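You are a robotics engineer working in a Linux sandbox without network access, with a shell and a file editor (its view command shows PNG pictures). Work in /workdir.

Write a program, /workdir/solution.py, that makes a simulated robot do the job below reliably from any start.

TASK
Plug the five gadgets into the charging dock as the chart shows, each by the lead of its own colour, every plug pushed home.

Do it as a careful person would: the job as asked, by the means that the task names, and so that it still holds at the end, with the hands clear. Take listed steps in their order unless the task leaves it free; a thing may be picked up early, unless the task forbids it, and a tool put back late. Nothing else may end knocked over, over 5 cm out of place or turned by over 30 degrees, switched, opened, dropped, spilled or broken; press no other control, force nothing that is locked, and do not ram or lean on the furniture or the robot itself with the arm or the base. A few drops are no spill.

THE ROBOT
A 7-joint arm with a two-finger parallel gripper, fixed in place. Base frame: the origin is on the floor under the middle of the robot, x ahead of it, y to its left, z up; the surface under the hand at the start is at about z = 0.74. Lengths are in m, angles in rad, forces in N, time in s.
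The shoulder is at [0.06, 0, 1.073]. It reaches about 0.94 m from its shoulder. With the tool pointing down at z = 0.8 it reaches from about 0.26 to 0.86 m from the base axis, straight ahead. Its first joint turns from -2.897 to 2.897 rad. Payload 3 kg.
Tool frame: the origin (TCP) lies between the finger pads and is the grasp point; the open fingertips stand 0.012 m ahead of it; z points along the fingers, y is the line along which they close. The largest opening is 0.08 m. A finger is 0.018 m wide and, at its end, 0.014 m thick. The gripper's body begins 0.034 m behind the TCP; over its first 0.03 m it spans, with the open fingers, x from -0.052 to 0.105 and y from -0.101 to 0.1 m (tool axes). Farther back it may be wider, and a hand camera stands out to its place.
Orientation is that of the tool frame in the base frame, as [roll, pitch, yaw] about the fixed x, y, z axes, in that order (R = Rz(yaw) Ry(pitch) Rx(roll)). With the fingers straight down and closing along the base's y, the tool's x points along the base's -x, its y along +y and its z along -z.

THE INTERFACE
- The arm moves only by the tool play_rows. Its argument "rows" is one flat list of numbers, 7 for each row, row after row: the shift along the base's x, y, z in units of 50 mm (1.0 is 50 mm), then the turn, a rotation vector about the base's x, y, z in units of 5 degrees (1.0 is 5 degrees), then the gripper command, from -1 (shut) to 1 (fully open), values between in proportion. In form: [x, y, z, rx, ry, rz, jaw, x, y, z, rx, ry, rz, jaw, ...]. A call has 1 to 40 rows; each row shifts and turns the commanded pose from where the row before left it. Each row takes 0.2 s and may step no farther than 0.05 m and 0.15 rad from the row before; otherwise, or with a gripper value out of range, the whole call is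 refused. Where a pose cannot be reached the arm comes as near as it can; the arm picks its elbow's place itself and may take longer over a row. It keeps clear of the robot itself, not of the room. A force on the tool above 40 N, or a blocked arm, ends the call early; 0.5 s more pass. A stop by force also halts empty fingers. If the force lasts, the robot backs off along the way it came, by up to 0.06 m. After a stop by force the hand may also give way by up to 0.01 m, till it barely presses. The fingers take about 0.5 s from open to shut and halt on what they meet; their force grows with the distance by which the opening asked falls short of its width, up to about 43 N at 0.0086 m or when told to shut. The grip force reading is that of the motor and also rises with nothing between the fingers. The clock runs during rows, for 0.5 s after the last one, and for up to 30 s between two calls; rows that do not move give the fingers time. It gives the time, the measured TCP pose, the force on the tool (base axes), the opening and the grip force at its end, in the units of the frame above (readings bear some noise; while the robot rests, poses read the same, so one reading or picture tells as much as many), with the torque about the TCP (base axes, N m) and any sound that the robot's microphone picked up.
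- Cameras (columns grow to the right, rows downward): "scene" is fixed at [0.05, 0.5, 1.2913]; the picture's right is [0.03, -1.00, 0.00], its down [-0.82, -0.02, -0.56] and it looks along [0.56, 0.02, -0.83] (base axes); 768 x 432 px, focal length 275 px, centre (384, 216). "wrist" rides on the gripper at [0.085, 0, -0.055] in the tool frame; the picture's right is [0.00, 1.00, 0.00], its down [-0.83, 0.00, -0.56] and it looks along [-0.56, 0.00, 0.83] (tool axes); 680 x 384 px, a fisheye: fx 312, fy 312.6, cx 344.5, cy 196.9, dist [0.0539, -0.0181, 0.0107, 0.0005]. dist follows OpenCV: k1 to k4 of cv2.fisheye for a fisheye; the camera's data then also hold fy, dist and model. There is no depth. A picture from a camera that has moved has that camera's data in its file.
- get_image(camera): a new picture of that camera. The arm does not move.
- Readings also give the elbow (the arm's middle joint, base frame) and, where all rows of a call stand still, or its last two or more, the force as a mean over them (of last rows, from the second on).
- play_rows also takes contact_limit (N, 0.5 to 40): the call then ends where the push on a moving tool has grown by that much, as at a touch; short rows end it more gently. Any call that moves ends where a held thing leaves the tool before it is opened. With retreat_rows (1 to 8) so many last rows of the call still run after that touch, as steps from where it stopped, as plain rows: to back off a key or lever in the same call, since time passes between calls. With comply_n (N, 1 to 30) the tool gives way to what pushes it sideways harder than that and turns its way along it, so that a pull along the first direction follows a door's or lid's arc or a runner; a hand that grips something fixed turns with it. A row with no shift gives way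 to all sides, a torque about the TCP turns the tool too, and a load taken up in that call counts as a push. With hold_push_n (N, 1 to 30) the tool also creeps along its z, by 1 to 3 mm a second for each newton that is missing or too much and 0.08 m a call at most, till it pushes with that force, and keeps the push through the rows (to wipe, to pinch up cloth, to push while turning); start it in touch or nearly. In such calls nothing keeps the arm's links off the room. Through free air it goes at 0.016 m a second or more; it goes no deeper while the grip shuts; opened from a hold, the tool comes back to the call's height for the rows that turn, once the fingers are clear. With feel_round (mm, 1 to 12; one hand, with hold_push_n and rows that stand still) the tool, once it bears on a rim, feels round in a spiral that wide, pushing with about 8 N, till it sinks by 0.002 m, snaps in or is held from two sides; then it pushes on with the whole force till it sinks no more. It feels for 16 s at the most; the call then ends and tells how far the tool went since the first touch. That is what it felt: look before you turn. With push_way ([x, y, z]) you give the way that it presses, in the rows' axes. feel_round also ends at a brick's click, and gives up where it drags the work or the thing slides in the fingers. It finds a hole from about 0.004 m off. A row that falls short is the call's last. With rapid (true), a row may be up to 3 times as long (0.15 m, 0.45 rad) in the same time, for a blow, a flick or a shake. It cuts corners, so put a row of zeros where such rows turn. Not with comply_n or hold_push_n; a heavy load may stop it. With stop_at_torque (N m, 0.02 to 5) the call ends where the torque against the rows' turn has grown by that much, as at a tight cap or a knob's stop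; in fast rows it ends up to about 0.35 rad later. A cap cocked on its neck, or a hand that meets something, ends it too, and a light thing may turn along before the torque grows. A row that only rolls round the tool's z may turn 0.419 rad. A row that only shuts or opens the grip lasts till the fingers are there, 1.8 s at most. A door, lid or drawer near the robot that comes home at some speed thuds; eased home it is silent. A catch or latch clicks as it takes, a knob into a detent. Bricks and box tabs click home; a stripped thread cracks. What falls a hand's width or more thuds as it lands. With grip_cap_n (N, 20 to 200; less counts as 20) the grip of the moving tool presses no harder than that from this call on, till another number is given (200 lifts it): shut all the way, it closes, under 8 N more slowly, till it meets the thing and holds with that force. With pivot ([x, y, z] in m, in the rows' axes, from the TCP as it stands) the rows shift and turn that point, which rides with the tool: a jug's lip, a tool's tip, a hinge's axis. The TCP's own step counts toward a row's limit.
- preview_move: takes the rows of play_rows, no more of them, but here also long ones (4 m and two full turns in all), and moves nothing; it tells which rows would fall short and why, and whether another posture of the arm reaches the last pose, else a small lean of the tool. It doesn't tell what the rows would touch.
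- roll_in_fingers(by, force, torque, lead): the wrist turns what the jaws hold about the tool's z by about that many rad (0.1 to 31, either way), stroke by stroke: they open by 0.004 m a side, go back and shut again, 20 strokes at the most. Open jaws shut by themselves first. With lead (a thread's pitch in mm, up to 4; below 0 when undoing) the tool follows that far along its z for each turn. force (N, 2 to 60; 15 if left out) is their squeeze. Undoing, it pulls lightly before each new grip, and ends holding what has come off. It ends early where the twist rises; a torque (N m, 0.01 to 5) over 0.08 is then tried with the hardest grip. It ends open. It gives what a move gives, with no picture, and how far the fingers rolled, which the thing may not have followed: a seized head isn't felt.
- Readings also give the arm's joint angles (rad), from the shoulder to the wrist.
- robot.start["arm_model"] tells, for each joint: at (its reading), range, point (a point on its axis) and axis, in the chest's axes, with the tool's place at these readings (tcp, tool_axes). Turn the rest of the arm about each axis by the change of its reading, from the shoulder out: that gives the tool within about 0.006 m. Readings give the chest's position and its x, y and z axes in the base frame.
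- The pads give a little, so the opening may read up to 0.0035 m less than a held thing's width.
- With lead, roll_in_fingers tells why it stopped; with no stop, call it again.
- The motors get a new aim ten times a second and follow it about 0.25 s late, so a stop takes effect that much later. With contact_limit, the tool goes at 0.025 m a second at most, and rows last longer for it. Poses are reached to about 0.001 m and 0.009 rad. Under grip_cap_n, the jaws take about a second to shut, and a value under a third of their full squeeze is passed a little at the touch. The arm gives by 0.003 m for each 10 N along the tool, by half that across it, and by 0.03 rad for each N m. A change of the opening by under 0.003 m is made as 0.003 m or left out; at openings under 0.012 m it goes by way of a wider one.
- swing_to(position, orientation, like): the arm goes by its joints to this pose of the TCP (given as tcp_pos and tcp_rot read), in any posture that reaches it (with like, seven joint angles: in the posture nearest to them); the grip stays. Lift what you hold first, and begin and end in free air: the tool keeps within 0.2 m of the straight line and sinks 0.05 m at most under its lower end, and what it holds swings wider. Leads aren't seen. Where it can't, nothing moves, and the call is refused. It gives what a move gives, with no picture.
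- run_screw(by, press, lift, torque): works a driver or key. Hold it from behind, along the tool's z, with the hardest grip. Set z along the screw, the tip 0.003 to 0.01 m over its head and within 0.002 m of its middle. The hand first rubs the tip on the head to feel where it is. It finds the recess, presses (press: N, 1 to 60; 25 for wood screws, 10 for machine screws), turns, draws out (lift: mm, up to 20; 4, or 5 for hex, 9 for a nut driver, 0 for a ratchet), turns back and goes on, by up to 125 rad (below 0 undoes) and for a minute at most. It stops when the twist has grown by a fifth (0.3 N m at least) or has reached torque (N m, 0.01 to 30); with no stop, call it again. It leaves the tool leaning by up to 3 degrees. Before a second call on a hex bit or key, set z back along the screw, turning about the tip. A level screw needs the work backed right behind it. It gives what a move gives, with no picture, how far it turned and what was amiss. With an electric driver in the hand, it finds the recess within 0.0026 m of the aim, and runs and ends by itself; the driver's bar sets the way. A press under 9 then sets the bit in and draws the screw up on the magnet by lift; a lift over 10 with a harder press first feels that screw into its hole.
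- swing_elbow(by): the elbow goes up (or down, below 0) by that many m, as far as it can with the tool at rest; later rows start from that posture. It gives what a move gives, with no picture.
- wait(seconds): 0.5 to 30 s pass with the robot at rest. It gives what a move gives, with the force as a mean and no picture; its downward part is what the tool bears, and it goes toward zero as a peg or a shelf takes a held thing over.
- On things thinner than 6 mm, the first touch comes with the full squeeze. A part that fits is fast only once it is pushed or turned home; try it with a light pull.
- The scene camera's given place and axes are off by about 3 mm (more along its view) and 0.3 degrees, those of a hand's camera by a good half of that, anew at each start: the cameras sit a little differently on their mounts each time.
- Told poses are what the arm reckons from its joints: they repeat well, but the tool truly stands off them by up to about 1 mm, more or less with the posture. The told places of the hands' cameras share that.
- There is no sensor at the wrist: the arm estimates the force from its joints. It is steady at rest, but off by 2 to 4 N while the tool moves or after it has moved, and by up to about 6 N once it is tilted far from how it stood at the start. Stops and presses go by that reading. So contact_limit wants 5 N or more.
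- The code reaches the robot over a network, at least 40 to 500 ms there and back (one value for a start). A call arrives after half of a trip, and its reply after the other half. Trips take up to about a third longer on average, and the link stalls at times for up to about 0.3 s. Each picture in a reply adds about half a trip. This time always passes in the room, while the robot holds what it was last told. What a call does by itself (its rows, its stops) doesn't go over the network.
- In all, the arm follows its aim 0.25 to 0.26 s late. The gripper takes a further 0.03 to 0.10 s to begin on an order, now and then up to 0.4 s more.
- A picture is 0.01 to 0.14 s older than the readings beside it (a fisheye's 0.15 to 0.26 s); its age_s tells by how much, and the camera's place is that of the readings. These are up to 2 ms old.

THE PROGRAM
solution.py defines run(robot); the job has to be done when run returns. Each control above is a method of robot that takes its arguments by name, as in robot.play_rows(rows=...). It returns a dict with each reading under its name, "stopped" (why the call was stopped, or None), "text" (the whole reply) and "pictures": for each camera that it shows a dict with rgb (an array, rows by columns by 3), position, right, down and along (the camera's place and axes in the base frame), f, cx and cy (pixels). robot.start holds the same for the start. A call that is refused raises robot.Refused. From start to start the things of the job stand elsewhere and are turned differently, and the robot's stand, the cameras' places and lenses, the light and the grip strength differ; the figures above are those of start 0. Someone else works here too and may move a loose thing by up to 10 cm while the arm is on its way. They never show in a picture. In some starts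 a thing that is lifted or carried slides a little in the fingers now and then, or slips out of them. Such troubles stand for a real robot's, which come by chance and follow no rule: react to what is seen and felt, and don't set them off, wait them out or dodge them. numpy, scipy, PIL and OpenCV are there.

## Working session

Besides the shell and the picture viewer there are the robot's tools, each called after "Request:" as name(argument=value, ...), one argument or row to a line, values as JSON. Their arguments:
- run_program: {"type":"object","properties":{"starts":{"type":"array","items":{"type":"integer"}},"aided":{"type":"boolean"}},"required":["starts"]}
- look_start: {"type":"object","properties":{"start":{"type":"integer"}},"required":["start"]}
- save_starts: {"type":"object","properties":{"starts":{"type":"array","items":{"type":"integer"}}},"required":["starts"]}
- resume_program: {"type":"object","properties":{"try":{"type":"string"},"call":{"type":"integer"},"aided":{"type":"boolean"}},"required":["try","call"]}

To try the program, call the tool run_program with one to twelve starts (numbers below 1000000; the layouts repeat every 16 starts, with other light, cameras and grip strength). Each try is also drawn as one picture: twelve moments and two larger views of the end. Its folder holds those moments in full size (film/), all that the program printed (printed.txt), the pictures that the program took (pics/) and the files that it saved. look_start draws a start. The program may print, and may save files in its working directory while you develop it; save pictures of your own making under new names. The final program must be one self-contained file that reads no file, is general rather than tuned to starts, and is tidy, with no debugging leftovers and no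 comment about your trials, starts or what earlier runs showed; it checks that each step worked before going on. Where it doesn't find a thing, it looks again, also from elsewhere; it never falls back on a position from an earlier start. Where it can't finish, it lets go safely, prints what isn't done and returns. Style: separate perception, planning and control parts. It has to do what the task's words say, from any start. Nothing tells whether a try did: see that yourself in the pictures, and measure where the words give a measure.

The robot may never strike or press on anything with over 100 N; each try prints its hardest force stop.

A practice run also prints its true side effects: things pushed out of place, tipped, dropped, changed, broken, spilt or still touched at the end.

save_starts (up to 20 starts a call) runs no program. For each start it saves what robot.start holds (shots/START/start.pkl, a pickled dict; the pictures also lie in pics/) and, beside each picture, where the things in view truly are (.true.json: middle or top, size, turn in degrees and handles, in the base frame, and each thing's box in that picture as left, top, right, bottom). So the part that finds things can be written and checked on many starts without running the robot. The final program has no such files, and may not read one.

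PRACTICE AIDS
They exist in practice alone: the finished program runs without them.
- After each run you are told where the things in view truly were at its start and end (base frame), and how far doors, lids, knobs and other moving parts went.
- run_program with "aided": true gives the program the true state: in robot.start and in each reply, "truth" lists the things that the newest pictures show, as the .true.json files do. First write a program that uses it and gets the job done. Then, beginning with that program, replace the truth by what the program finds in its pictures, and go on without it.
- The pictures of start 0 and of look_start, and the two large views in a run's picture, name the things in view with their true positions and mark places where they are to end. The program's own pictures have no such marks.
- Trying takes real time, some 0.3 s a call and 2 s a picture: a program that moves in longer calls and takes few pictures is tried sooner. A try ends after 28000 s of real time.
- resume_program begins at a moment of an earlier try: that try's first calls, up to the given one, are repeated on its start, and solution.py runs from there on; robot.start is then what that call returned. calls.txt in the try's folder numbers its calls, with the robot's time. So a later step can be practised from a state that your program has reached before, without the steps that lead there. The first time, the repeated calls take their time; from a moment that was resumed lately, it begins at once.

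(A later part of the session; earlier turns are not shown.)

```bash
cd /workdir; cat src/u_job.py
```

```text
# ======================================================================================================
# The job
# ======================================================================================================

# Places of the wrist camera (along, back, height in the dock's frame) with the hand's heading and lean.
SURVEY_VIEWS = ((-0.15, -0.03, 0.27, -65, 0), (-0.03, -0.03, 0.24, 0, 0), (0.17, 0, 0.29, 85, 0), (0, -0.07, 0.26, 0, -28))
SPARE_SURVEY_VIEWS = ((0.1, -0.05, 0.25, 10, -10), (-0.08, -0.1, 0.26, -10, -25), (0.04, -0.12, 0.3, 0, -30), (-0.1, 0, 0.3, -30, 0))
TABLE_VIEWS = ((0.15, -0.135, 0.33, 0, 15), (-0.15, -0.135, 0.33, 0, 15))
SPARE_TABLE_VIEWS = ((-0.28, -0.04, 0.33, -40, 20), (0, -0.05, 0.33, 0, 20), (0.28, -0.04, 0.33, 40, 20))
CHECK_VIEWS = ((-0.1, -0.17, 0.17, 0, -25), (0, -0.17, 0.19, 0, -22), (0.1, -0.17, 0.17, 0, -25))
LOOKOUTS = ((0.4, 0.4, 1.08), (0.5, 0.0, 1.08), (0.4, -0.35, 1.08))         # TCP places from which to look for the dock
TRIES = 16                      # setbacks after which a lead is given up
PATIENCE = 6                    # setbacks after which a lead that is half done no longer comes first
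STALLS = 3                      # setbacks with one plug after which its lead is laid anew from the other end


class Job:
    """Finds out where things are, then puts in one plug after the other."""

    def __init__(self, robot):
        self.robot, self.arm = robot, Arm(robot)
        self.bench = self.chart = None
        self.failures, self.stalls, self.proud = collections.Counter(), collections.Counter(), []

    def do(self):
        try:
            self.survey()
            self.plug_in_all()
        except (Setback, self.robot.Refused) as setback:
            print("Stopped:", setback)
        self.stand_clear()
        self.report()

    # -- looking --------------------------------------------------------------------------------------

    def look_from(self, site, along, back, height, heading, lean):
        arm = self.arm
        goal = viewpoint(site.at(along, back, height), site.heading(heading), lean)
        arm.move(raised(arm.aim, max(0.0, site.table + 0.24 - arm.aim[0][2])))
        arm.set_jaws(0.08)
        arm.move(raised(goal, max(0.0, site.table + 0.24 - goal[0][2])), goal)
        return arm.look()

    def sightings(self):
        """Pictures in which to seek the dock: those of the start, and then new ones from elsewhere."""
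        arm = self.arm
        yield [View(picture) for picture in self.robot.start["pictures"].values()]
        for place in np.array(LOOKOUTS):
            arm.move(raised(arm.aim, max(0.0, place[2] - arm.aim[0][2])), (place, tool_axes(-place)))
            yield [arm.look(), View(self.robot.get_image(camera="scene")["pictures"]["scene"])]

    def go_to_the_dock(self):
        """Ends over the dock: its rough site and a view of it."""
        arm = self.arm
        for views in self.sightings():
            site, score = max((find_dock(view, (0.45, 0.2), 0.5) for view in views), key=lambda found: found[1])
            position, axes = viewpoint(site.at(0, -0.11, 0.29), site.heading(0), 0)
            if score < DOCK_MATCH or not arm.kinematics.reaches((position, axes)):
                continue
            arm.move(raised(arm.aim, max(0.0, position[2] + 0.04 - arm.position[2])))
            arm.move((np.array([position[0], position[1], arm.aim[0][2]]), axes))
            arm.straighten()
            view = self.look_from(site, 0, -0.11, 0.29, 0, 0)
            site, score = find_dock(view, site.origin, 0.1)
            note("dock", site.origin, score)
            if score > DOCK_MATCH:
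                return site, view
        raise Setback("the dock was not found")

    def survey(self):
        """Finds the dock, the gadgets' sockets and what the chart says."""
        site, view = self.go_to_the_dock()
        views = [view] + [self.look_from(site, *place) for place in SURVEY_VIEWS[:-1]]
        for place in SURVEY_VIEWS[-1:] + SPARE_SURVEY_VIEWS:
            views.append(self.look_from(site, *place))
            site, self.arm.lens, agreeing = calibrate(views, site)
            sockets = {colour: find_socket(views, site, colour) for colour in COLOURS}
            self.bench = Bench(site, {colour: socket for colour, socket in sockets.items() if socket})
            self.chart = next(filter(None, (read_chart(view, self.bench) for view in views[4:])), None)
            note("survey", agreeing, self.chart, {c: s and np.round(site.local(s.place) * 1000, 1).tolist() for c, s in sockets.items()})
            if agreeing >= 12 and self.chart and all(sockets.values()):
                return
        if agreeing < 6 or not self.chart:
            raise Setback("the dock's slots or the chart could not be made out")

    def look_over(self, places):
        """Views from these places, beginning at the nearer end."""
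        site = self.bench.site
        places = min(places, places[::-1], key=lambda way: np.linalg.norm(site.at(*way[0][:3]) - self.arm.position))
        views = [self.look_from(site, *places[0])]
        self.arm.straighten()
        return views + [self.look_from(site, *place) for place in places[1:]]

    # -- choosing -------------------------------------------------------------------------------------

    def ends(self, colour):
        """The two sockets that the lead of this colour has to join."""
        return Socket(self.bench.site.slot(self.chart[colour]), WIDE), self.bench.sockets[colour]

    def open_ends(self, colour):
        return [socket for socket in self.ends(colour) if not self.bench.is_taken(socket)]

    def leads_to_do(self):
        """The leads still worth trying; low gadgets come first, so that the hand has room at them."""
        colours = sorted(self.bench.sockets, key=lambda colour: self.bench.sockets[colour].place[2])
        return [colour for colour in colours if self.open_ends(colour) and self.failures[colour] < TRIES]

    def next_plug(self, views):
        """The colour and the pose of the plug to take next; the pose is None if it is not seen or keeps failing.

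        A lead that is half done comes first. Then comes one that lies on top, in the open."""
        room, kinematics, options = Room(self.bench, clutter(views, self.bench)), self.arm.kinematics, []
        for rank, colour in enumerate(self.leads_to_do()):
            plug = self.loose_plugs(views, colour).get(self.open_ends(colour)[0].shape)
            plug, cost = plug if self.stalls[colour] < STALLS else None, 0.4 * self.failures[colour] + 0.01 * rank
            if len(self.open_ends(colour)) == 1 and self.failures[colour] < PATIENCE:
                return colour, plug
            if plug is None:
                cost += 2
            else:
                cramped = Grasp.of(plug, TAKE_LEAN).trouble(room, kinematics, 3) is None
                cost += 1.5 * crossings_over(views, self.bench, colour, plug) + cramped
            options.append((cost, colour, plug))
        return min(options, key=lambda option: option[0])[1:]

    def loose_plugs(self, views, colour):
        return find_plugs(views, self.bench, colour, [end.shape for end in self.open_ends(colour)], self.failures[colour])

    # -- doing ----------------------------------------------------------------------------------------

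    def plug_in_next(self):
        views = self.look_over(TABLE_VIEWS)
        colour, plug = self.next_plug(views)
        if plug is None:
            views += self.look_over(SPARE_TABLE_VIEWS)
            colour, plug = self.next_plug(views)
        note("next", colour, plug)
        try:
            if plug is None or not self.put_in(views, colour, plug):
                self.lay_anew(views, colour)
            self.stalls[colour] = 0
        except Setback as setback:
            note("SETBACK2", setback)
            self.failures[colour] += 1
            self.stalls[colour] += 1
            if isinstance(setback, Missed) and not self.bench.is_taken(self.bench.sockets[colour]):
                self.find_gadget_again(colour)

    def handling(self, views, colour, socket):
        other = next(end for end in self.ends(colour) if end.shape != socket.shape)
        anchor = other.place if self.bench.is_taken(other) else None
        return Handling(self.arm, self.bench, views, colour, socket, anchor, self.failures[colour])

    def put_in(self, views, colour, plug):
        """Puts in this plug. False if it lies where the hand cannot take it."""
        socket = self.open_ends(colour)[0]
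        try:
            self.handling(views, colour, socket).plug_in(plug)
        except OutOfReach:
            return False
        self.bench.seated.append(socket)
        return True

    def lay_anew(self, views, colour):
        """Gets the plug that is to go in next into the open, by lifting its lead at the other end."""
        wide, small = self.ends(colour)
        self.failures[colour] += 1
        self.stalls[colour] = 0
        if self.bench.is_taken(wide):
            self.handling(views, colour, wide).plug_in(None)
            self.bench.seated.append(wide)
        elif plug := self.loose_plugs(views, colour).get(small.shape):
            self.handling(views, colour, small).fetch_out(plug)

    def find_gadget_again(self, colour):
        socket = find_socket(self.look_over(SURVEY_VIEWS), self.bench.site, colour)
        note("again", colour, socket and socket.place - self.bench.sockets[colour].place)
        if socket:
            self.bench.sockets[colour] = replace(self.bench.sockets[colour], place=socket.place)

    def check_seats(self):
        """Looks at the plugs that were put in, presses on those that stand proud, and tells whether all were home."""
        views, all_home = self.look_over(CHECK_VIEWS), True
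        self.proud = []
        for colour in self.bench.sockets:
            for socket in filter(self.bench.is_taken, self.ends(colour)):
                seat = seat_of(views, self.bench.site, colour, socket)
                all_home &= seat == "home"
                if seat == "gone":
                    self.bench.forget(socket)
                elif seat == "proud":
                    self.proud.append((colour, socket))
        return all_home, views

    def plug_in_all(self):
        for last_round in (False, False, True):
            while self.leads_to_do():
                self.plug_in_next()
            all_home, views = self.check_seats()
            if all_home or last_round:
                return
            for colour, socket in self.proud:
                with contextlib.suppress(Setback):
                    self.handling(views, colour, socket).press_again()

    def stand_clear(self):
        arm = self.arm
        arm.move(raised(arm.aim, max(0.0, TABLE_Z + 0.27 - arm.aim[0][2])))

    def report(self):
        for colour in COLOURS:
            if not self.chart or colour not in self.bench.sockets:
                print(f"Not done: the {colour} lead, as its sockets were not found.")
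                continue
            for end in self.open_ends(colour):
                print(f"Not done: the {'wide' if end.shape == WIDE else 'small'} {colour} plug is not in its socket.")
        for colour, end in self.proud:
            print(f"Not done: the {'wide' if end.shape == WIDE else 'small'} {colour} plug does not look pushed home.")


def run(robot):
    Job(robot).do()
```

```bash
cd /workdir; cat src/t_skills.py
```

```text
# How far a plug may sit from where it is thought to, between the pads: across, along (m) and turned (rad).
JUST_FELT = np.array([0.0007, 0.0005, 0.04])
SINCE_MOVED = np.array([0.0015, 0.003, 0.15])
JUST_TURNED = np.array([0.002, 0.0025, 0.17])
PRESSED_PITCH = 0.12            # how far a plug's tip rises when it is pressed on the table by its rear end
LEAST_PINCH = 28e-6             # the least area of a plug's side that the pads have to bear on
ON_A_CORD = 0.0018              # a tip that stops this far over a top has come down on a cord
SHALLOW = 0.0025                # a tip that goes no deeper has not got past the mouth of its hole
PAD_GIVE = 5e-5                 # how far a plug moves along the pads for each newton on its tip


class Handling:
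    """Takes one plug from the table into its socket."""

    def __init__(self, arm, bench, views, colour, socket, anchor, failures):
        self.arm, self.kinematics, self.bench, self.views = arm, arm.kinematics, bench, views
        self.room, self.table = Room(bench.without(socket), clutter(views, bench)), bench.site.table
        self.colour, self.socket, self.anchor, self.failures = colour, socket, anchor, failures
        self.grip = None                                    # the held plug, in the tool's frame
        self.hemmed_in = False                              # whether another lead runs right by it as it lies
        self.clear_way = self.beside_hole()                 # from its hole to a spot where no cord lies
        self.layings, self.free_end = 0, None               # how often its lead was let down, and where along the table

    def plug_in(self, plug):
        """Puts in a plug that lies on the table or, without one, pulls out the seated one and lays its lead anew."""
        try:
            if plug:
                self.take(plug)
                self.stand_up()
            else:
                self.pull_out()
            self.lay_out_lead()
            self.insert()
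        except Setback as setback:
            note("SETBACK", setback)
            self.give_up()
            raise

    def fetch_out(self, plug):
        """Lifts a loose lead by this plug and lays it along the table, so that its other end comes to lie in the open."""
        try:
            self.take(plug)
            self.let_lead_down()
        finally:
            self.give_up()

    def give_up(self):
        """Lays down in the open whatever is held, and leaves the hand open and raised."""
        arm = self.arm
        arm.aim = arm.pose
        if self.grip is not None and arm.opening > 0.002:
            arm.shift(0.015 * UP, step=0.005, grip_cap_n=200)
            pose = plan_put_down(self.room, self.kinematics, self.grip, arm.pose, self.anchor, self.free_end, self.failures)
            route = pose and self.route_to(raised(pose, 0.012))
            if route and arm.move(*route, contact_limit=12):
                arm.move(pose, step=0.004, contact_limit=6)
        self.let_go(max(0.024, arm.opening + 0.006))

    # -- moving and feeling ---------------------------------------------------------------------------

    def route_to(self, goal):
        """A way for the held plug: low over the table's front, but over the cords near the dock."""
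        near_dock = max(self.bench.site.local(self.grip.carried(*pose).tip)[1] for pose in (self.arm.pose, goal)) > -0.01
        height = OVER_THE_CORDS - 0.07 * (self.anchor is None) if near_dock else LOW
        return plan_route(self.room, self.kinematics, self.arm.aim, goal, self.grip.across, height, self.grip)

    def carry(self, *route):
        """Takes the held plug along a way, and gives up if its cord holds it back."""
        if not self.arm.move(*route, contact_limit=12):
            raise Setback("the plug was held up on its way")
        if self.arm.opening < 0.003:
            raise Setback("the plug slipped out of the fingers")

    def carry_to(self, goal):
        route = self.route_to(goal)
        if route is None:
            raise Setback("there is no free way for the plug")
        self.carry(*route)

    def touch(self, depth):
        """Comes down till the plug touches; slowly if it leans, or the touch would turn it in the fingers."""
        leaning = self.grip.carried(*self.arm.pose).pitch > np.radians(-70)
        if self.arm.shift(-depth * UP, step=0.0012 if leaning else 0.003, contact_limit=5):
            raise Missed("nothing was touched")

    def sits_square(self):
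        """Tells from the opening whether the pads bear on two faces of the plug, and takes note which."""
        ways = [replace(self.grip, on_edge=way) for way in ways_to_lie(self.grip.shape)]
        self.grip = min(ways, key=lambda way: abs(way.across - self.arm.held_width))
        return abs(self.grip.across - self.arm.held_width) < (0.0012 if self.grip.shape == SMALL_ROUND else 0.0009)

    def check_grip(self):
        if not self.sits_square():
            raise Setback("the plug is not square between the fingers")

    def see_shoulder(self, view, reach=0.011):
        shoulder = Shoulder(view, self.arm.pose, self.colour, self.grip, reach)
        if shoulder.ray is None:
            raise Setback("the plug is not seen in the fingers")
        return shoulder

    def let_go(self, opening):
        """Takes the load off the fingers, opens them and draws them straight up."""
        arm = self.arm
        arm.move(arm.pose)
        arm.jaws(opening)
        self.grip = None
        arm.shift(0.035 * UP, step=0.007)

    # -- taking ---------------------------------------------------------------------------------------

    def take(self, plug):
        """Ends with the plug held squarely by its rear end, at an angle from which it can be stood on its tip."""
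        arm = self.arm
        plug = self.look_closely(plug, self.choose_grasp(plug))
        if plug.on_edge and not self.fits_on_edge(plug.shape):
            self.topple(plug)
            raise Setback("the plug had to be tipped onto a face first")
        grasp = self.choose_grasp(plug)
        self.come_down(grasp)
        arm.jaws(0)
        if arm.opening < 0.004 and plug.hold[2] > self.table + plug.height:
            arm.jaws(grasp.opening)
            grasp = self.choose_grasp(lying(plug.shape, plug.centre, plug.axis, self.table))
            self.come_down(grasp)
            arm.jaws(0)
        self.take_note_of(grasp.plug)
        if not 0 < hold_angle(self.grip) < 100:
            raise Setback("the plug has to be laid elsewhere first")
        if hold_angle(self.grip) < STEEPEST_HOLD and arm.position[2] < grasp.pose[0][2] + 0.002 and self.is_held_well():
            return
        grasp = plan_flattening(self.room, self.kinematics, self.grip, arm.pose, self.anchor)
        if grasp is None:
            raise Setback("there is no room to lay the plug flat")
        self.carry_to(raised(grasp.pose, 0.012))
        self.take_anew(grasp)

    def fits_on_edge(self, shape):
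        """Tells whether the hand has room at the socket with a plug that it holds by its broad faces."""
        return shape != WIDE and self.failures % 4 != 2 \
            and plan_insertion(self.room, self.kinematics, replace(rear_grip(shape, 14), on_edge=True), self.socket) is not None

    def topple(self, plug):
        """Tips a plug that lies on edge onto a face."""
        stroke = plan_toppling(self.room, self.kinematics, plug, self.failures)
        if stroke is None:
            raise Setback("the hand has no room beside the plug")
        note("topple")
        self.go_over(raised(stroke[0], HOVER), 0.0)
        if self.arm.move(stroke[0], step=0.005, contact_limit=7):
            self.arm.move(stroke[1], step=0.004, contact_limit=10)
        self.arm.shift(0.03 * UP, step=0.007)

    def take_anew(self, grasp):
        """Presses the held plug on the table with the hand at its full lean and, till it is held well, shuts on it again.

        One that its cord holds on a corner is taken by its upper half and pressed down: that rolls it onto a face."""
        arm, pressing = self.arm, True
        for tries in range(4):
            if pressing:
                self.press_down(grasp)
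            self.take_note_of(lying(self.grip.shape, grasp.plug.centre, grasp.plug.axis, self.table, self.grip.on_edge,
                                    PRESSED_PITCH * pressing))
            if self.is_held_well():
                return
            plug, pressing = self.grip.carried(*arm.pose), not self.sits_square()
            grasp = Grasp.of(lying(plug.shape, plug.centre, plug.axis, self.table, plug.on_edge), TAKE_LEAN, shift=0.0015 * tries)
            if self.room.clearance(grasp.pose, grasp.opening) < 0.002:
                break
            arm.jaws(plug.shape.diagonal + 0.003)
            arm.move(raised(grasp.pose, PRESS_LIFT * pressing), step=0.004)
            arm.jaws(0)
        raise Setback("the plug is not held squarely by its rear end")

    def press_down(self, grasp):
        """Presses the plug on the table with a light grip, so that it turns and slides till the fingers are down too."""
        self.arm.rest(2, grip_cap_n=20)
        self.arm.move(raised(grasp.pose, -0.005), step=0.002)
        note("pressed", self.arm.position[2] - grasp.pose[0][2], self.arm.force, self.arm.opening)
        self.arm.move(grasp.pose, step=0.002, grip_cap_n=200)

    def take_note_of(self, plug):
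        """Works out how this plug sits now that the fingers have shut on it and brought it into line."""
        arm = self.arm
        if arm.opening < 0.003:
            raise Setback("the fingers missed the plug")
        middle = plug.centre - ((plug.centre - arm.position) @ arm.axes[:, 1]) * arm.axes[:, 1]
        heading = arm.axes[:, 0] * np.sign(level(arm.axes[:, 0]) @ plug.axis)
        self.grip = lying(plug.shape, middle, heading, plug.bottom, plug.on_edge, plug.pitch).seen_from(*arm.pose)
        self.sits_square()
        self.grip.centre += (self.grip.height - plug.height) / 2 * arm.axes[2]
        note("shut", self.grip, tool_lean(arm.axes), arm.opening, arm.squeeze)

    def is_held_well(self):
        """Looks where along the fingers the plug sits, and tells whether it is held squarely by its rear end."""
        arm, view = self.arm, self.arm.look()
        self.grip = slid(self.grip, along=-self.see_shoulder(view, 0.032).miss(self.grip))
        self.grip = centred(view, arm.pose, self.colour, self.grip)
        middle, area = pinch(self.grip)
        behind = (self.grip.centre - middle) @ self.grip.axis
        note("along", behind, int(area * 1e6), self.grip)
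        return self.sits_square() and area > LEAST_PINCH and behind > (0.0045 if self.grip.shape == WIDE else 0.002)

    def choose_grasp(self, plug):
        grasp = plan_grasp(self.room, self.kinematics, plug, self.failures, self.hemmed_in)
        if grasp is None and self.anchor is None:
            self.tow(plug)
            raise Setback("the plug had to be drawn out into the open first")
        if grasp is None:
            raise OutOfReach("the hand has no room round the plug")
        return grasp

    def go_over(self, pose, opening):
        arm = self.arm
        arm.set_jaws(opening)
        near = np.linalg.norm(pose[0] - arm.aim[0]) + 0.1 * np.linalg.norm(turn_between(arm.aim[1], pose[1])) < 0.04
        route = plan_route(self.room, self.kinematics, arm.aim, pose, opening, 0.0 if near else OVER_THE_CORDS)
        if route is None or not (arm.move(*route[:-1]) and arm.move(pose, step=0.015)):
            raise Setback("the hand did not get over the plug")

    def look_closely(self, plug, grasp):
        """Brings the hand over the plug and looks at it and at what lies round it."""
        over = raised(grasp.pose, HOVER)
        first = plan_second_look(self.room, self.kinematics, plug, over)
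        self.go_over(first or over, 0.05)
        views = [self.arm.look()]
        if first:
            self.arm.move(over)
            views.append(self.arm.look())
        plug = refit_lying(views, self.bench, self.colour, plug)
        note("over", plug, tool_lean(self.arm.axes), grasp.opening)
        if plug.misfit > worst_misfit(self.failures):
            raise Setback("the plug is no longer where it was")
        steepest = min(views, key=lambda view: unit(plug.centre - view.place)[2])
        self.room.renew(plug.centre, 0.05, clutter([steepest], self.bench))
        self.hemmed_in = is_hemmed_in(steepest, self.colour, plug)
        note("hemmed", self.hemmed_in)
        return plug

    def come_down(self, grasp):
        """Lowers the open fingers to the table. What keeps them well above it is swept aside."""
        arm = self.arm
        self.go_over(raised(grasp.pose, HOVER), grasp.opening)
        arm.move(raised(grasp.pose, 0.025), step=0.008)
        for limit in (7, 12):
            arm.move(grasp.pose, step=0.005, contact_limit=limit)
            note("down", arm.position[2] - grasp.pose[0][2], tool_lean(arm.axes), grasp.opening)
            if arm.position[2] < grasp.pose[0][2] + 0.0012:
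                return
        if arm.position[2] > grasp.pose[0][2] + 0.0045:
            if self.room.clearance(arm.pose, grasp.opening + 0.025) > 0.002:
                arm.jaws(grasp.opening + 0.025)
            raise Setback("the fingers did not get down to the table")

    def tow(self, plug):
        """Gets a plug out of a corner by its cord."""
        arm, cord = self.arm, follow_cord(self.views, self.bench, self.colour, plug)
        tow = plan_tow(self.room, self.kinematics, plug, cord, self.failures)
        if tow is None:
            raise OutOfReach("the hand has no room round the plug or its cord")
        grasp, goal = tow
        note("tow", self.bench.site.local(grasp.pose[0]) * 1000, self.bench.site.local(goal[0]) * 1000, len(cord))
        self.come_down(grasp)
        arm.jaws(0)
        note("cord", arm.opening)
        route = plan_route(self.room, self.kinematics, arm.aim, goal, 0.004, 0.04)
        if route and arm.opening > 0.001:
            arm.move(*route, contact_limit=8)

    def take_seated(self, above):
        """Shuts the fingers on the plug that stands in the socket, so much above its home."""
        arm = self.arm
        regrip = plan_regrip(self.room, self.kinematics, self.socket)
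        if regrip is None:
            raise Setback("the hand has no room at the socket")
        grip, home = regrip
        self.go_over(raised(home, HOVER), 0.022)
        if not arm.move(raised(home, above), step=0.005, contact_limit=8):
            raise Setback("the fingers did not get round the seated plug")
        arm.jaws(0)
        note("regrip", arm.opening)
        return grip

    def pull_out(self):
        """Pulls the seated wide plug out of the dock."""
        self.grip = self.take_seated(0.0)
        self.bench.forget(self.socket)
        self.arm.shift(0.025 * UP, step=0.003)
        note("pulled", self.arm.force, self.arm.opening)
        self.check_grip()

    def press_again(self):
        """Pushes on a plug that stands proud of its socket."""
        try:
            self.take_seated(0.004)
            self.arm.shift(-0.016 * UP, step=0.002, contact_limit=28)
        finally:
            self.let_go(0.022)

    # -- turning it in the fingers --------------------------------------------------------------------

    def stand_up(self):
        """Turns the plug in the fingers till the hand can put it upright into its socket."""
        for turns in range(4):
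            wanted = best_hold_angle(self.room, self.kinematics, self.grip, self.socket, turns > 0)
            if wanted is None:
                raise Setback("the hand has no room at the socket")
            turn_by = wanted - hold_angle(self.grip)
            if turn_by == 0:
                return
            self.turn_on_its_tip(turn_by)
            self.measure_grip()
        raise Setback("the plug would not turn in the fingers")

    def turn_on_its_tip(self, turn_by):
        """Presses the plug's tip on something flat and, with a light grip, moves the hand on over it."""
        arm, spot = self.arm, plan_prop(self.room, self.kinematics, self.grip, self.arm.aim, self.anchor, turn_by)
        if spot is None:
            raise Setback("there is no room to turn the plug, as it is held")
        place, heading, tilt = spot
        self.go_to_stand(place, heading, tilt)
        free = arm.force[2]
        self.touch(0.024)
        note("prop", self.bench.site.local(place) * 1000, int(tilt), int(turn_by), "touch", -self.depth_in(place))
        arm.rest(3, grip_cap_n=20)
        tip = self.grip.carried(*arm.aim).tip
        for begun, turned in itertools.pairwise(prop_stroke(turn_by)):
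            force = prop_force(np.sign(turn_by) * (tilt + begun))
            for _ in range(3):
                if (missing := force - (arm.force[2] - free)) > 2:
                    arm.shift(-missing / 3000 * UP, step=0.002)
                    tip = tip - missing / 3000 * UP
            arm.move(prop_pose(self.grip, tip, heading, tilt, turned), step=0.002)
            note("stroked", force, arm.force - free * UP)
        arm.shift(0.022 * UP, step=0.008, grip_cap_n=200)
        self.grip = pivoted(self.grip, turn_by)
        self.check_grip()

    def go_to_stand(self, place, heading, tilt):
        """Brings the held plug's tip just over this place."""
        over = raised(upright_pose(self.grip, place, heading, tilt), 0.012)
        if np.linalg.norm(over[0] - self.arm.position) > 0.05:
            self.carry_to(over)
        self.arm.move(over)

    def measure_grip(self):
        """Finds out how the plug sits now: by two touches on the table, with the hand leaning either way, and by a look."""
        arm, touches = self.arm, []
        spot = plan_feeling(self.room, self.kinematics, self.grip, arm.aim, self.anchor)
        if spot is None:
            raise Setback("there is no room to feel how the plug sits")
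        for tilt in FEEL_ANGLES:
            self.go_to_stand(*spot, tilt)
            self.touch(0.024)
            touches.append(arm.pose)
            arm.shift(0.01 * UP)
        view = arm.look()
        shoulder = self.see_shoulder(view)
        tip_end = TipEnd(view, arm.pose, slid(self.grip, along=-shoulder.miss(self.grip)))

        def errors(grip):
            first, second = (grip.carried(*pose).bottom for pose in touches)
            metal = np.arcsinh((tip_end.miss(grip) - shoulder.miss(grip)) / 0.00017)
            return shoulder.miss(grip) / 0.00015, metal, (first - second) / 0.0003, (second - self.table) / 0.0008

        note("expected", self.grip)
        self.grip = centred(view, arm.pose, self.colour, fit_grip(self.grip, JUST_TURNED, errors))
        note("pivoted", self.grip, arm.opening, np.array(errors(self.grip)) + 1e-9)
        if np.linalg.norm(errors(self.grip)) > 4.5:
            raise Setback("it is not clear how the plug sits in the fingers")
        if pinch(self.grip)[1] < LEAST_PINCH or hold_angle(self.grip) < 4:
            raise Setback("the plug has been turned too far to be pushed")

    # -- putting it in --------------------------------------------------------------------------------

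    def lay_out_lead(self):
        """If the lead's other end is loose, lays that in the open, and brings the held plug high over its socket."""
        if self.anchor is None:
            self.let_lead_down(upright_pose(self.grip, self.socket.place + 0.17 * UP, self.bench.site.heading(0)))

    def let_lead_down(self, *onward):
        """Lifts a loose lead clear of the others, lets its other end down on the table's front, and goes on."""
        arm, side = self.arm, LAYING_SIDES[(self.failures + self.layings) % len(LAYING_SIDES)]
        way = plan_laying(self.room, self.kinematics, self.grip, self.socket.place, side)
        if way is None:
            return
        hanging, landed = way
        self.layings, self.free_end = self.layings + 1, self.bench.site.local(landed[0])[0]
        self.carry(raised(arm.aim, 0.06))
        arm.move((arm.aim[0] + (hanging[0] - arm.aim[0]) * (0.4, 0.4, 1), arm.aim[1]), hanging, step=0.02)
        arm.straighten()
        arm.rest(5)
        note("hanging", self.bench.site.local(hanging[0]) * 1000)
        arm.move(landed, *onward, step=0.015)
        note("laid")

    def insert(self):
        """Taps the plug into its socket. Where that fails, its grip is felt for anew and it is tried at another slant."""
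        for tries, slant in enumerate((0, 3, -7)):
            heading = plan_insertion(self.room, self.kinematics, self.grip, self.socket)
            if heading is None:
                raise Setback("the hand has no room at the socket")
            hole, free = self.feel_for_hole(heading, careful=tries > 0)
            if hole is None:
                self.lay_out_lead()
                continue
            self.grip = swung(self.grip, slant)
            snaps = self.arm.snaps
            if self.tap_in(hole, heading, free):
                self.let_go(0.022 if self.socket.shape == WIDE else 0.028)
                note("after")
                if self.arm.snaps == snaps:
                    with contextlib.suppress(Setback):
                        self.press_again()
                return
        raise Missed("the plug did not go into the hole")

    def feel_for_hole(self, heading, careful):
        """Finds the hole's place, None if a cord lies on it, and the force on the free tool; corrects the grip.

        To be careful is to feel with a leaning plug too. That is also done if the plug is seen to have moved in the fingers."""
        arm, site, socket = self.arm, self.bench.site, self.socket
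        self.carry_to(upright_pose(self.grip, socket.place + 0.04 * UP, heading))
        view = arm.look()
        shoulder = self.see_shoulder(view)
        found = find_hole(view, socket.place, site, socket.shape.hole, 0.003 if socket.shape == WIDE else 0.004)
        note("hover", shoulder.miss(self.grip), found and found[1], arm.joints)
        if abs(shoulder.miss(self.grip)) > 0.0035:
            raise Setback("the plug has moved too far in the fingers")
        careful |= abs(shoulder.miss(self.grip)) > (0.00035 if socket.shape == WIDE else 0.0008)
        spread = SINCE_MOVED if careful else JUST_FELT
        self.grip = fit_grip(self.grip, spread, lambda grip: shoulder.miss(grip) / 0.00015)
        for side in (1, -1, 0.9):
            self.clear_way = side * self.beside_hole()
            place = socket.place + self.clear_way
            free, touches = self.touch_top(upright_pose(self.grip, place, heading)), [arm.pose]
            note("touch", -self.depth_in(place), arm.force[2] - free)
            if (depth := self.depth_in(place)) > -ON_A_CORD:
                break
        else:
            return None, free
        leaning = careful and plan_leaning_touch(self.room, self.kinematics, self.grip,
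                                                 socket.place - 0.016 * site.back if socket.shape == WIDE else place, heading)
        if leaning:
            self.touch_top(leaning)
            note("leaning", tool_lean(arm.axes), -self.depth_in(place))
            if abs(self.depth_in(place) - depth) < 0.004:
                touches.append(arm.pose)
        self.grip, hole = locate_hole(self.grip, spread, shoulder, touches, socket, found and (view, found[0]))
        note("grip", self.grip, "hole", site.local(hole) - site.local(socket.place))
        return hole, free

    def beside_hole(self):
        """The way from the hole to a flat part of the top next to it."""
        site = self.bench.site
        if self.socket.shape == WIDE:
            return 0.008 * site.back
        return -0.0115 * np.sign(site.local(self.socket.place)[0] + 0.01) * site.along

    def touch_top(self, pose):
        """Comes down toward this pose till the plug touches. Gives the upward force on the free tool."""
        arm, over = self.arm, raised(pose, 0.008)
        arm.move(raised(arm.aim, 0.006 * (arm.aim[0][2] < over[0][2] + 0.01)), over, step=0.01)
        free = arm.force[2]
        self.touch(0.016)
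        return free

    def depth_in(self, hole):
        return hole[2] - self.grip.carried(*self.arm.pose).bottom

    def tap_in(self, hole, heading, free):
        """Taps round the hole's likeliest place till the tip goes in, and pushes it home. False if it does not."""
        arm, plane, shape = self.arm, np.array([np.cross(UP, heading), heading]), self.socket.shape
        search = TapSearch((0.0005, 0.0007) if shape == WIDE else (0.0008, 0.0009), (0.0005, 0.001))
        stray, top, hop, snaps = np.zeros(2), 0.0, 0.004, arm.snaps

        def lower(offset, height):
            """Comes down at this offset from the hole; gives the offset that the tip has in fact."""
            pose = upright_pose(self.grip, hole + (offset - stray) @ plane, heading)
            up = (arm.aim[0] + (pose[0][2] + hop - arm.aim[0][2]) * UP, arm.aim[1])
            arm.move(up, raised(pose, hop), step=0.006)
            arm.move(raised(pose, height), step=0.002)
            return plane @ (self.grip.carried(*arm.pose).tip - hole)

        def sunk():
            return self.depth_in(hole) - PAD_GIVE * (arm.force[2] - free)

        stray = lower(np.zeros(2), 0.001)
        for _ in range(7):
            aim = search.next()
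            offset = lower(aim, -0.003)
            if sunk() > top + 0.00025:
                arm.shift(-0.003 * UP, step=0.002)
            note("tap", aim, offset, self.depth_in(hole), arm.force[2] - free)
            if sunk() < -ON_A_CORD:
                self.sweep(hole, heading)
                stray, hop = np.zeros(2), 0.0015            # so low that the cord cannot slip back under the tip
                continue
            if sunk() > top + (0.0003 if shape == SMALL_FLAT else 0.0018):
                top = sunk()
                if self.push_home(hole, free, snaps):
                    return True
                if self.depth_in(hole) > SHALLOW:
                    return self.stays_stuck(hole)
            top = min(top, sunk())
            search.missed(offset)
            stray = stray + 0.6 * (offset - aim)
        arm.shift(0.01 * UP)
        return False

    def sweep(self, hole, heading):
        """Pushes a cord off the hole with the plug's tip."""
        start, end = (upright_pose(self.grip, hole + share * self.clear_way + 0.001 * UP, heading) for share in (1, -0.9))
        self.arm.move(raised(self.arm.aim, 0.01), raised(start, 0.006), step=0.006)
        self.arm.move(start, step=0.002)
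        self.arm.move(end, step=0.003, contact_limit=8)
        note("swept", self.depth_in(hole), self.arm.force)

    def push_home(self, hole, free, snaps):
        """Pushes straight down till the plug snaps in; False if it does not.

        Where it sticks, it is rocked about its tip, first the way it gave, and then pushed harder."""
        arm, column, shape = self.arm, self.arm.position, self.grip.shape
        rocks, side, hardest, depth = iter((5, -10, 14, -18, 9)), None, 24, 0.0
        for _ in range(50):
            before, depth, push, snapped = depth, self.depth_in(hole), arm.force[2] - free, arm.snaps > snaps
            note("push", depth, push, snapped, arm.position - column, arm.force)
            if snapped and push > (19 if depth < before + 0.0006 else 29):
                note("home", depth, push, snapped)
                return True
            tipping = depth > 1.35 * shape.tip or np.linalg.norm((arm.position - column)[:2]) > 0.0023
            if not snapped and (tipping or (shape == WIDE and push > 13 and depth < 0.0042)):
                break
            if not snapped and (push > hardest or (push > 17 and depth < SHALLOW)):
                note("JAM", depth, push, (arm.position - column) @ arm.axes[:, :2])
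                if (side and depth < SHALLOW) or (angle := next(rocks, None)) is None:
                    break
                side = side or np.copysign(1, (column - arm.position) @ level(arm.axes[:, 0]))
                swing, tip = turn(np.radians(side * angle) * arm.axes[:, 1]), self.grip.carried(*arm.pose).tip
                arm.move((tip + swing @ (arm.position - tip) - 0.004 * UP, swing @ arm.aim[1]), step=0.001)
                column, hardest = arm.position, 29
            else:
                arm.shift(0.5 * (column - arm.position) * (1, 1, 0) - np.clip((33 - push) / 4000, 0.0015, 0.004) * UP, step=0.002)
        return False

    def stays_stuck(self, hole):
        """Draws the plug just out of the hole. If the gadget comes along, it is set back with the plug in it."""
        arm, shape, pushed = self.arm, self.socket.shape, self.arm.aim
        before = shape != WIDE and arm.look()
        arm.move(raised(arm.pose, min(self.depth_in(hole), shape.tip) + 0.01), step=0.003)
        if not before or not came_along(before, arm.look(), self.colour):
            return False
        note("stuck")
        arm.move(pushed, step=0.003, contact_limit=25)
        return True
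```

```bash
cd /workdir; cat src/a_head.py; cat dev/build.py dev/d1.py
```

```text
"""Plug five gadgets into a charging dock, each by the lead of its own colour, as a chart shows.

A plug lies flat but has to go in upright. So each one is picked up with a leaning hand, stood on its
tip on the table and turned in the fingers till it points almost along them, and then tapped into its
socket and pushed home. The wide plug of a lead goes first, then the small one.

Parts: geometry and models of the things, perception, planning, control, and the job itself.
"""
import collections
import contextlib
import functools
import itertools
import time
from dataclasses import dataclass, field, replace

import cv2
import numpy as np
from scipy.ndimage import maximum_filter1d
from scipy.optimize import least_squares
from scipy.spatial.transform import Rotation

# ======================================================================================================
# Geometry and models
# ======================================================================================================

UP = np.array([0.0, 0.0, 1.0])
TABLE_Z = 0.74                                  # as told for the robot; measured later on

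# The dock, from the middle of its third slot: along the row of slots, toward the back, up.
SLOT_PITCH = 0.034
DOCK_HEIGHT = 0.0336
DOCK_TOP = (-0.088, 0.088, -0.034, 0.020)
DIGIT_ROW = -0.021
TABLE_FRONT = -0.22

# Room taken by the fixed things, as a low and a high corner in the dock's frame, from the table up.
DOCK_BOX = np.array([[-0.089, -0.035, 0.0], [0.115, 0.021, 0.034]])
DOCK_PLATE = np.array([[-0.097, -0.043, 0.0], [0.115, 0.056, 0.009]])
RACK_BOX = np.array([[-0.205, 0.052, 0.0], [0.205, 0.106, 0.042]])
CHART_FOOT = np.array([[-0.3, 0.12, 0.0], [0.3, 0.5, 0.09]])
CHART_TOP = np.array([[-0.3, 0.21, 0.0], [0.3, 0.5, 0.27]])

# Shares of red, green and blue in a colour, once the dock's top is made grey.
COLOURS = {"red": (0.60, 0.205, 0.195), "green": (0.235, 0.455, 0.31), "blue": (0.18, 0.295, 0.525),
           "pink": (0.417, 0.264, 0.319), "yellow": (0.477, 0.395, 0.128)}
BRIGHTNESS = {"red": 0.39, "green": 0.45, "blue": 0.4, "pink": 0.9, "yellow": 0.8}
GLOSS = 0.15                                    # the most white that a glint is taken to add
BACKGROUNDS = ((0.43, 0.337, 0.233), (0.333, 0.333, 0.334), (0.475, 0.31, 0.215), (0.30, 0.33, 0.37),
               (0.39, 0.32, 0.29))


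def prism(back, front, width, thickness, radius):
    """Points that span a bar along x whose long edges are rounded."""
    angles = np.radians([0, 45, 90])
    corner = np.column_stack([width / 2 - radius * (1 - np.cos(angles)), thickness / 2 - radius * (1 - np.sin(angles))])
    return np.array([[x, sy * y, sz * z] for x in (back, front) for y, z in corner for sy in (-1, 1) for sz in (-1, 1)])


@dataclass(frozen=True)
class Shape:
    """A kind of plug. Its own axes: x toward the tip, y across its width, z through its thickness."""
    length: float
    width: float
    thickness: float
    tip: float
    tip_width: float
    tip_thickness: float
    rounding: float

    @property
    def hole(self):
        return self.tip_width + 0.001, self.tip_thickness + 0.001

    @property
    def diagonal(self):
        return np.hypot(self.width - 2 * self.rounding, self.thickness - 2 * self.rounding) + 2 * self.rounding

    def parts(self):
        end = self.length / 2
        return (prism(-end, end, self.width, self.thickness, self.rounding),
                prism(-end - BOOT, -end, 0.0056, 0.0056, 0.0028),
                prism(end, end + self.tip, self.tip_width, self.tip_thickness, min(self.rounding, self.tip_thickness / 2)))


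WIDE = Shape(0.0255, 0.016, 0.0086, 0.012, 0.012, 0.0045, 0.0012)
SMALL_FLAT = Shape(0.0235, 0.012, 0.008, 0.007, 0.0083, 0.0026, 0.0012)
SMALL_ROUND = Shape(0.0235, 0.010, 0.010, 0.0103, 0.004, 0.004, 0.005)
CORD = Shape(0.018, 0.0035, 0.0035, 0.0, 0.0035, 0.0035, 0.00175)      # a piece of cord, to be taken like a plug
LEAD_LENGTH = 0.38
BOOT = 0.0085                                   # the sleeve between a plug's body and its cord
HOLD_BEHIND = 0.009                             # how far behind its middle a plug is held


def unit(v):
    v = np.asarray(v, float)
    return v / np.linalg.norm(v)


def level(v):
    """The horizontal direction of v."""
    return unit([v[0], v[1], 0.0])


def turn(rotvec):
    return Rotation.from_rotvec(rotvec).as_matrix()


def turn_between(r_from, r_to):
    return Rotation.from_matrix(r_to @ r_from.T).as_rotvec()


def tool_axes(heading, lean=0.0):
    """Tool axes with x toward heading and the fingers down, swung toward heading by lean (degrees)."""
    h, t = level(heading), np.radians(lean)
    x, z = h * np.cos(t) + UP * np.sin(t), h * np.sin(t) - UP * np.cos(t)
    return np.column_stack([x, np.cross(z, x), z])


def tool_lean(axes):
    return np.degrees(np.arctan2(axes[2, 0], -axes[2, 2]))


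@dataclass
class Site:
    """The dock's frame: origin in its third slot, 'along' from slot 1 to 5, 'back' toward the gadgets."""
    origin: np.ndarray
    yaw: float

    @property
    def along(self):
        return np.array([np.cos(self.yaw), np.sin(self.yaw), 0.0])

    @property
    def back(self):
        return np.cross(UP, self.along)

    @property
    def table(self):
        return self.origin[2] - DOCK_HEIGHT

    def at(self, along, back, height):
        """A point by its place in this frame and its height over the table."""
        return self.origin + along * self.along + back * self.back + (height - DOCK_HEIGHT) * UP

    def local(self, points):
        return (np.asarray(points) - self.at(0, 0, 0)) @ np.column_stack([self.along, self.back, UP])

    def heading(self, degrees):
        """A horizontal direction: 0 is to the front, 90 along the slots, -90 the other way."""
        a = np.radians(degrees)
        return np.sin(a) * self.along - np.cos(a) * self.back

    def slot(self, number):
        return self.at((number - 3) * SLOT_PITCH, 0, DOCK_HEIGHT)


@dataclass
class Socket:
    """The middle of a hole's mouth, and the plug that it takes."""
    place: np.ndarray
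    shape: Shape


@dataclass
class Plug:
    """The middle of a plug's body and its axes: x toward the tip, y across its width or, on edge, its thickness."""
    shape: Shape
    centre: np.ndarray
    axes: np.ndarray
    on_edge: bool = False
    misfit: float = 0.0

    @property
    def axis(self):
        return self.axes[:, 0]

    @property
    def across(self):
        return self.shape.thickness if self.on_edge else self.shape.width

    @property
    def height(self):
        return self.shape.width if self.on_edge else self.shape.thickness

    @property
    def tip(self):
        return self.centre + (self.shape.length / 2 + self.shape.tip) * self.axis

    @property
    def hold(self):
        """The point of its axis by which it is held."""
        return self.centre - HOLD_BEHIND * self.axis

    @property
    def bottom(self):
        """The height of its lowest corner."""
        return np.vstack(self.parts())[:, 2].min()

    @property
    def pitch(self):
        return np.arcsin(self.axis[2])

    def parts(self):
        """The corners of the body, the boot and the metal tip."""
        return [(part[:, [0, 2, 1]] if self.on_edge else part) @ self.axes.T + self.centre for part in self.shape.parts]

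    def carried(self, position, axes):
        """From the tool's frame to the room, with the tool at this pose."""
        return replace(self, centre=position + axes @ self.centre, axes=axes @ self.axes)

    def seen_from(self, position, axes):
        """From the room to the frame of the tool at this pose."""
        return replace(self, centre=(self.centre - position) @ axes, axes=axes.T @ self.axes)


@dataclass
class Bench:
    """What is known of the fixed things: the dock, the gadgets' sockets, and the plugs that are home."""
    site: Site
    sockets: dict = field(default_factory=dict)
    seated: list = field(default_factory=list)

    def is_taken(self, socket):
        return any(np.linalg.norm(socket.place - seated.place) < 0.005 for seated in self.seated)

    def without(self, socket):
        return replace(self, seated=[s for s in self.seated if np.linalg.norm(socket.place - s.place) > 0.005])

    def forget(self, socket):
        self.seated = self.without(socket).seated

    def _box(self, socket, along, back, low, high):
        """A box is a low and a high corner in the dock's frame."""
        return self.site.local(socket.place) + np.array([[-along, -back, low], [along, back, high]])

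    def gadget_boxes(self):
        return [self._box(s, 0.036, 0.017, self.site.table - s.place[2], 0.0) for s in self.sockets.values()]

    def seated_boxes(self):
        bodies = [self._box(s, s.shape.width / 2, s.shape.thickness / 2, 0.0, s.shape.length) for s in self.seated]
        return bodies + [self._box(s, 0.0028, 0.0028, s.shape.length, s.shape.length + BOOT) for s in self.seated]

    def boxes(self):
        return [DOCK_BOX, DOCK_PLATE, RACK_BOX, CHART_FOOT, CHART_TOP] + self.gadget_boxes() + self.seated_boxes()

    def coloured_things(self):
        """The corners of the things that bear the leads' colours but are no loose plugs."""
        return [np.array([self.site.at(*corner) for corner in itertools.product(*(box + [[-0.003], [0.003]]).T)])
                for box in self.gadget_boxes() + self.seated_boxes()]


"""build.py            -> clean solution;  build.py N [state.pkl] -> with dev harness"""
import glob,sys,base64,re
src=''.join(open(f).read() for f in sorted(glob.glob('/workdir/src/[a-y]_*.py')))
if len(sys.argv)>1:
    extra=open('/workdir/dev/d1.py').read()+'NPLUGS=%s\n'%sys.argv[1]
    extra+='STATE=%r\n'%(base64.b64encode(open(glob.glob(sys.argv[2])[0],'rb').read()) if len(sys.argv)>2 else None)
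    src=src.rstrip()+'\n\n\n'+extra
else:
    src=re.sub(r'(?m)^ *note\(.*\n','',src).rstrip()+'\n'
compile(src,'solution.py','exec')
open('/workdir/solution.py','w').write(src)
import pickle,base64,traceback
np.set_printoptions(precision=1,suppress=True,linewidth=200)
DEV={'calls':0,'job':None,'truth':None,'log':open('log.txt','w'),'pic':0}
def _f(a):
    j=DEV['job']
    if isinstance(a,Plug):
        k=('W' if a.shape==WIDE else 'r' if a.shape==SMALL_ROUND else 'c' if a.shape==CORD else 's')+('E' if a.on_edge else '')
        if np.linalg.norm(a.centre)<0.1: return '%s a=%.1f yaw=%.1f hold%s tip%s m%.2f'%(k,hold_angle(a),np.degrees(a.axis[1]),a.hold*1000,a.tip*1000,a.misfit)
        s=j.bench.site; return '%s %s hd%.0f p%.0f m%.2f'%(k,s.local(a.centre)*1000,np.degrees(np.arctan2(a.axis@s.along,-a.axis@s.back)),np.degrees(a.axis[2]),a.misfit)
    if isinstance(a,np.ndarray): return str(a*1000 if np.abs(a).max()<0.2 else a)
    if isinstance(a,(float,np.floating)): return '%.1fmm'%(a*1000) if abs(a)<0.05 else '%.2f'%a
    return str(a)
def note(*a):
    DEV['log'].write('[%d t%.0f p%d] '%(DEV['calls'],DEV.get('t',0),DEV['pic'])+' '.join(_f(x) for x in a)+'\n'); DEV['log'].flush()
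    if a[0] in ('JAM',): DEV['job'].robot.get_image(camera='wrist')
    pass
class Spy:
    def __init__(s,r): s.r=r; s.start=r.start; s.Refused=r.Refused
    def __getattr__(s,n):
        def f(**k):
            o=getattr(s.r,n)(**k); DEV['calls']+=1; DEV['t']=o.get('time',DEV.get('t',0)); DEV['pic']+=n=='get_image'
            if n=='get_image' and o.get('truth') and DEV.get('h') and DEV['h'].grip is not None:
                h=DEV['h']; nm=('wide ' if h.grip.shape==WIDE else 'small ')+h.colour+' plug'
                for t in o['truth']:
                    if t['name']==nm: note('   truth hold~',(np.array(t['centre'])-h.arm.position)@h.arm.axes,'site',h.bench.site.local(np.array(t['centre']))*1000,'tilt',t['tilt'],'yaw',t['yaw'],'lean',tool_lean(h.arm.axes),'foot',t['foot_top_z'])
            if o.get('stopped') and not (k.get('contact_limit',99)<8): note('STOP',o['stopped'][:100],o['wrist_force'])
            if 'out of reach' in (o.get('text') or ''): note('SHORT',[l for l in o['text'].split('\n') if 'reach' in l],o['joint angles'])
            if 'thud' in (o.get('text') or ''): note('THUD')
            return o
        return f
_hi=Handling.__init__
def _h(s,*a): _hi(s,*a); DEV['h']=s
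Handling.__init__=_h
_g=Handling.give_up
def _gu(s):
    r=s.arm.robot; r.get_image(camera='wrist'); r.get_image(camera='scene'); _g(s)
Handling.give_up=_gu
def save(job):
    pickle.dump((job.bench.site.origin,job.bench.site.yaw,job.arm.lens.mount,job.arm.lens.white),open('cal.pkl','wb'))
    pickle.dump(dict(calls=DEV['calls'],origin=job.bench.site.origin,yaw=job.bench.site.yaw,mount=job.arm.lens.mount,white=job.arm.lens.white,chart=job.chart,camera=job.arm.camera,
      sockets={c:(s.place,s.shape==SMALL_ROUND) for c,s in job.bench.sockets.items()},seated=[(s.place,s.shape==WIDE,s.shape==SMALL_ROUND) for s in job.bench.seated],model=job.arm.kinematics.__dict__),open('state%d.pkl'%DEV['calls'],'wb'))
def load(robot):
    st=pickle.loads(base64.b64decode(STATE)); DEV['calls']=st['calls']
    Kinematics.__init__=lambda s,start: s.__dict__.update(st['model'])
    robot.start=robot.wait(seconds=0.5); robot.start['pictures']=robot.get_image(camera='wrist')['pictures']; job=DEV['job']=Job(robot)
    job.arm.camera=st.get('camera',job.arm.camera)
    job.arm.lens=Lens(st['mount'],st['white']); job.chart=st['chart']; job.arm.set_jaws(job.arm.opening)
    job.bench=Bench(Site(st['origin'],st['yaw']),{c:Socket(p,SMALL_ROUND if r else SMALL_FLAT) for c,(p,r) in st['sockets'].items()},
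        [Socket(p,WIDE if w else SMALL_ROUND if r else SMALL_FLAT) for p,w,r in st['seated']])
    job.survey=lambda:None
    return job
_pn=Job.plug_in_next
def _p(job):
    save(job); DEV['n']=DEV.get('n',0)+1
    if DEV['n']>NPLUGS: raise Setback('dev limit')
    _pn(job)
Job.plug_in_next=_p
def run(robot):
    robot=Spy(robot)
    job=DEV['job']=load(robot) if STATE else Job(robot)
    try: job.do()
    except Exception:
        note(traceback.format_exc()); print('CRASH',traceback.format_exc()[-300:])
    if job.bench: save(job); print('seated',len(job.bench.seated),'attempts',DEV.get('n'))
```

Request:
resume_program(
  try="052_start68",
  call=455,
)

```text
start 68: the program ran to its end; ended at 1068 s after 93 calls; force stops 1, the hardest at 40 N; side effects: none; picture: runs/055_start68/film.png
truly, at the start (base frame, m): red lead middle [0.171, 0.742, 0.742]; wide red plug middle [0.228, 0.641, 0.744], turned 46.0 degrees; small red plug middle [0.26, 0.668, 0.745], turned -59.0 degrees; green lead middle [0.426, 0.286, 0.742]; wide green plug middle [0.317, 0.326, 0.744], turned -45.0 degrees; small green plug middle [0.339, 0.362, 0.744], turned 152.0 degrees; blue lead middle [0.009, 0.631, 0.743]; wide blue plug middle [0.087, 0.544, 0.744], turned -56.0 degrees; small blue plug middle [0.111, 0.579, 0.744], turned 143.0 degrees; pink lead middle [0.13, 0.564, 0.742]; wide pink plug middle [0.22, 0.491, 0.744], turned -25.0 degrees; small pink plug middle [0.239, 0.528, 0.744], turned -28.0 degrees; yellow lead middle [0.505, 0.304, 0.742]; wide yellow plug middle [0.405, 0.362, 0.744], turned 152.0 degrees; small yellow plug middle [0.434, 0.393, 0.744], turned 130.0 degrees; mooncake middle [0.639, 0.165, 0.753], turned -45.0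 degrees
truly, at the end (base frame, m): red lead middle [0.368, 0.54, 0.802]; wide red plug middle [0.343, 0.561, 0.785], turned 45.0 degrees; small red plug middle [0.336, 0.395, 0.748], turned 177.0 degrees; green lead middle [0.39, 0.596, 0.821]; wide green plug middle [0.319, 0.585, 0.786], turned 45.0 degrees; small green plug middle [0.368, 0.648, 0.846], turned 42.0 degrees; blue lead middle [0.406, 0.556, 0.841]; wide blue plug middle [0.368, 0.536, 0.786], turned 45.0 degrees; small blue plug middle [0.425, 0.594, 0.861], turned 45.0 degrees; pink lead middle [0.159, 0.51, 0.753]; wide pink plug middle [0.265, 0.431, 0.748], turned 104.0 degrees; small pink plug middle [0.093, 0.609, 0.746], turned 137.0 degrees; yellow lead middle [0.475, 0.509, 0.835]; wide yellow plug middle [0.391, 0.513, 0.785], turned 43.0 degrees; small yellow plug middle [0.533, 0.482, 0.873], turned 47.0 degrees; music player middle [0.424, 0.593, 0.798], turned -45.0 degrees
Stopped: dev limit
Not done: the small red plug is not in its socket.
Not done: the wide pink plug is not in its socket.
Not done: the small pink plug is not in its socket.
seated 7 attempts 3
```

```bash
cd /workdir; cut -c1-220 runs/055_start68/log.txt
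```

```text
[464 t889 p3] next pink W [65.4 43.   3.7] hd-70 p-2 m0.26
[464 t889 p3] SETBACK the hand has no room round the plug or its cord
[475 t913 p7] over sE [  10.6 -126.8    9.3] hd-7 p-16 m0.04 31.13 21.5mm
[475 t913 p7] hemmed False
[478 t920 p7] down -0.6mm 31.17 21.5mm
[479 t921 p7] shut sE a=51.5 yaw=0.0 hold[-7.5 -0.   9.1] tip[14.2  0.  26.3] m0.00 31.17 7.2mm 24.00
[481 t922 p8] along 6.9mm 72 sE a=51.5 yaw=0.0 hold[-6.8 -0.8  9.7] tip[15.  -0.8 27. ] m0.00
[484 t933 p8] hanging [  17.2 -243.6  410.8]
[485 t936 p8] laid
[500 t969 p12] next red W [-174.1  -24.5    4.3] hd85 p0 m0.05
[504 t982 p13] over W [-174.3  -24.4    4.3] hd85 p0 m0.04 45.99 30.8mm
[504 t982 p13] hemmed False
[507 t988 p13] down -0.3mm 46.01 30.8mm
[508 t990 p13] shut W a=44.0 yaw=-0.1 hold[-6.2  0.   8.7] tip[17.2 -0.  33. ] m0.00 46.01 15.2mm 24.50
[510 t991 p14] along 9.1mm 48 W a=44.0 yaw=-0.1 hold[-4.6 -0.5 10.4] tip[18.9 -0.6 34.7] m0.00
[512 t1001 p14] prop [-180.  -90.    0.] 4 -17 touch -0.4mm
[516 t1006 p14] stroked 14.90 [-3.5 -0.5 13.8]
[517 t1008 p14] stroked 11.52 [ 1.1 -0.5 12.5]
[526 t1021 p15] expected W a=26.0 yaw=-0.1 hold[-5.9 -0.5 10.8] tip[ 8.9 -0.6 41.1] m0.00
[526 t1021 p15] pivoted W a=27.2 yaw=-0.1 hold[-7.4 -0.7  9.9] tip[ 8.  -0.7 39.9] m0.00 15.3mm [-0.  -0.3 -0.2 -0.2]
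[529 t1034 p15] hanging [  85.3 -238.5  420.2]
[530 t1040 p15] laid
[533 t1046 p16] hover 0.1mm 0.95 [ 1.2  0.5 -0.1  2.2 -0.9  0.1  1.2]
[535 t1050 p16] touch 0.6mm 1.00
[535 t1050 p16] grip W a=27.1 yaw=-0.1 hold[-7.5 -0.7  9.8] tip[ 7.9 -0.7 39.9] m0.00 hole [0.5 0.4 0.6]
[540 t1056 p16] tap [-0. -0.] [-0.2 -0.2] 4.0mm 5.50
[540 t1056 p16] push 4.0mm 5.50 False [0. 0. 0.] [-0.8  0.1  4.8]
[541 t1058 p16] push 6.1mm 10.30 False [-0.1 -0.2 -2.1] [-1.7 -1.6  9.6]
[542 t1059 p16] push 7.9mm 12.20 False [-0.1 -0.1 -3.9] [ 0.1 -2.9 11.5]
[543 t1060 p16] push 11.7mm 14.20 True [ 0.1  0.2 -7.7] [-0.6 -2.  13.5]
[544 t1062 p16] push 11.8mm 21.60 True [ 0.2  0.3 -7.8] [-1.9 -4.5 20.9]
[544 t1062 p16] home 11.8mm 21.60 True
[547 t1066 p16] after
```

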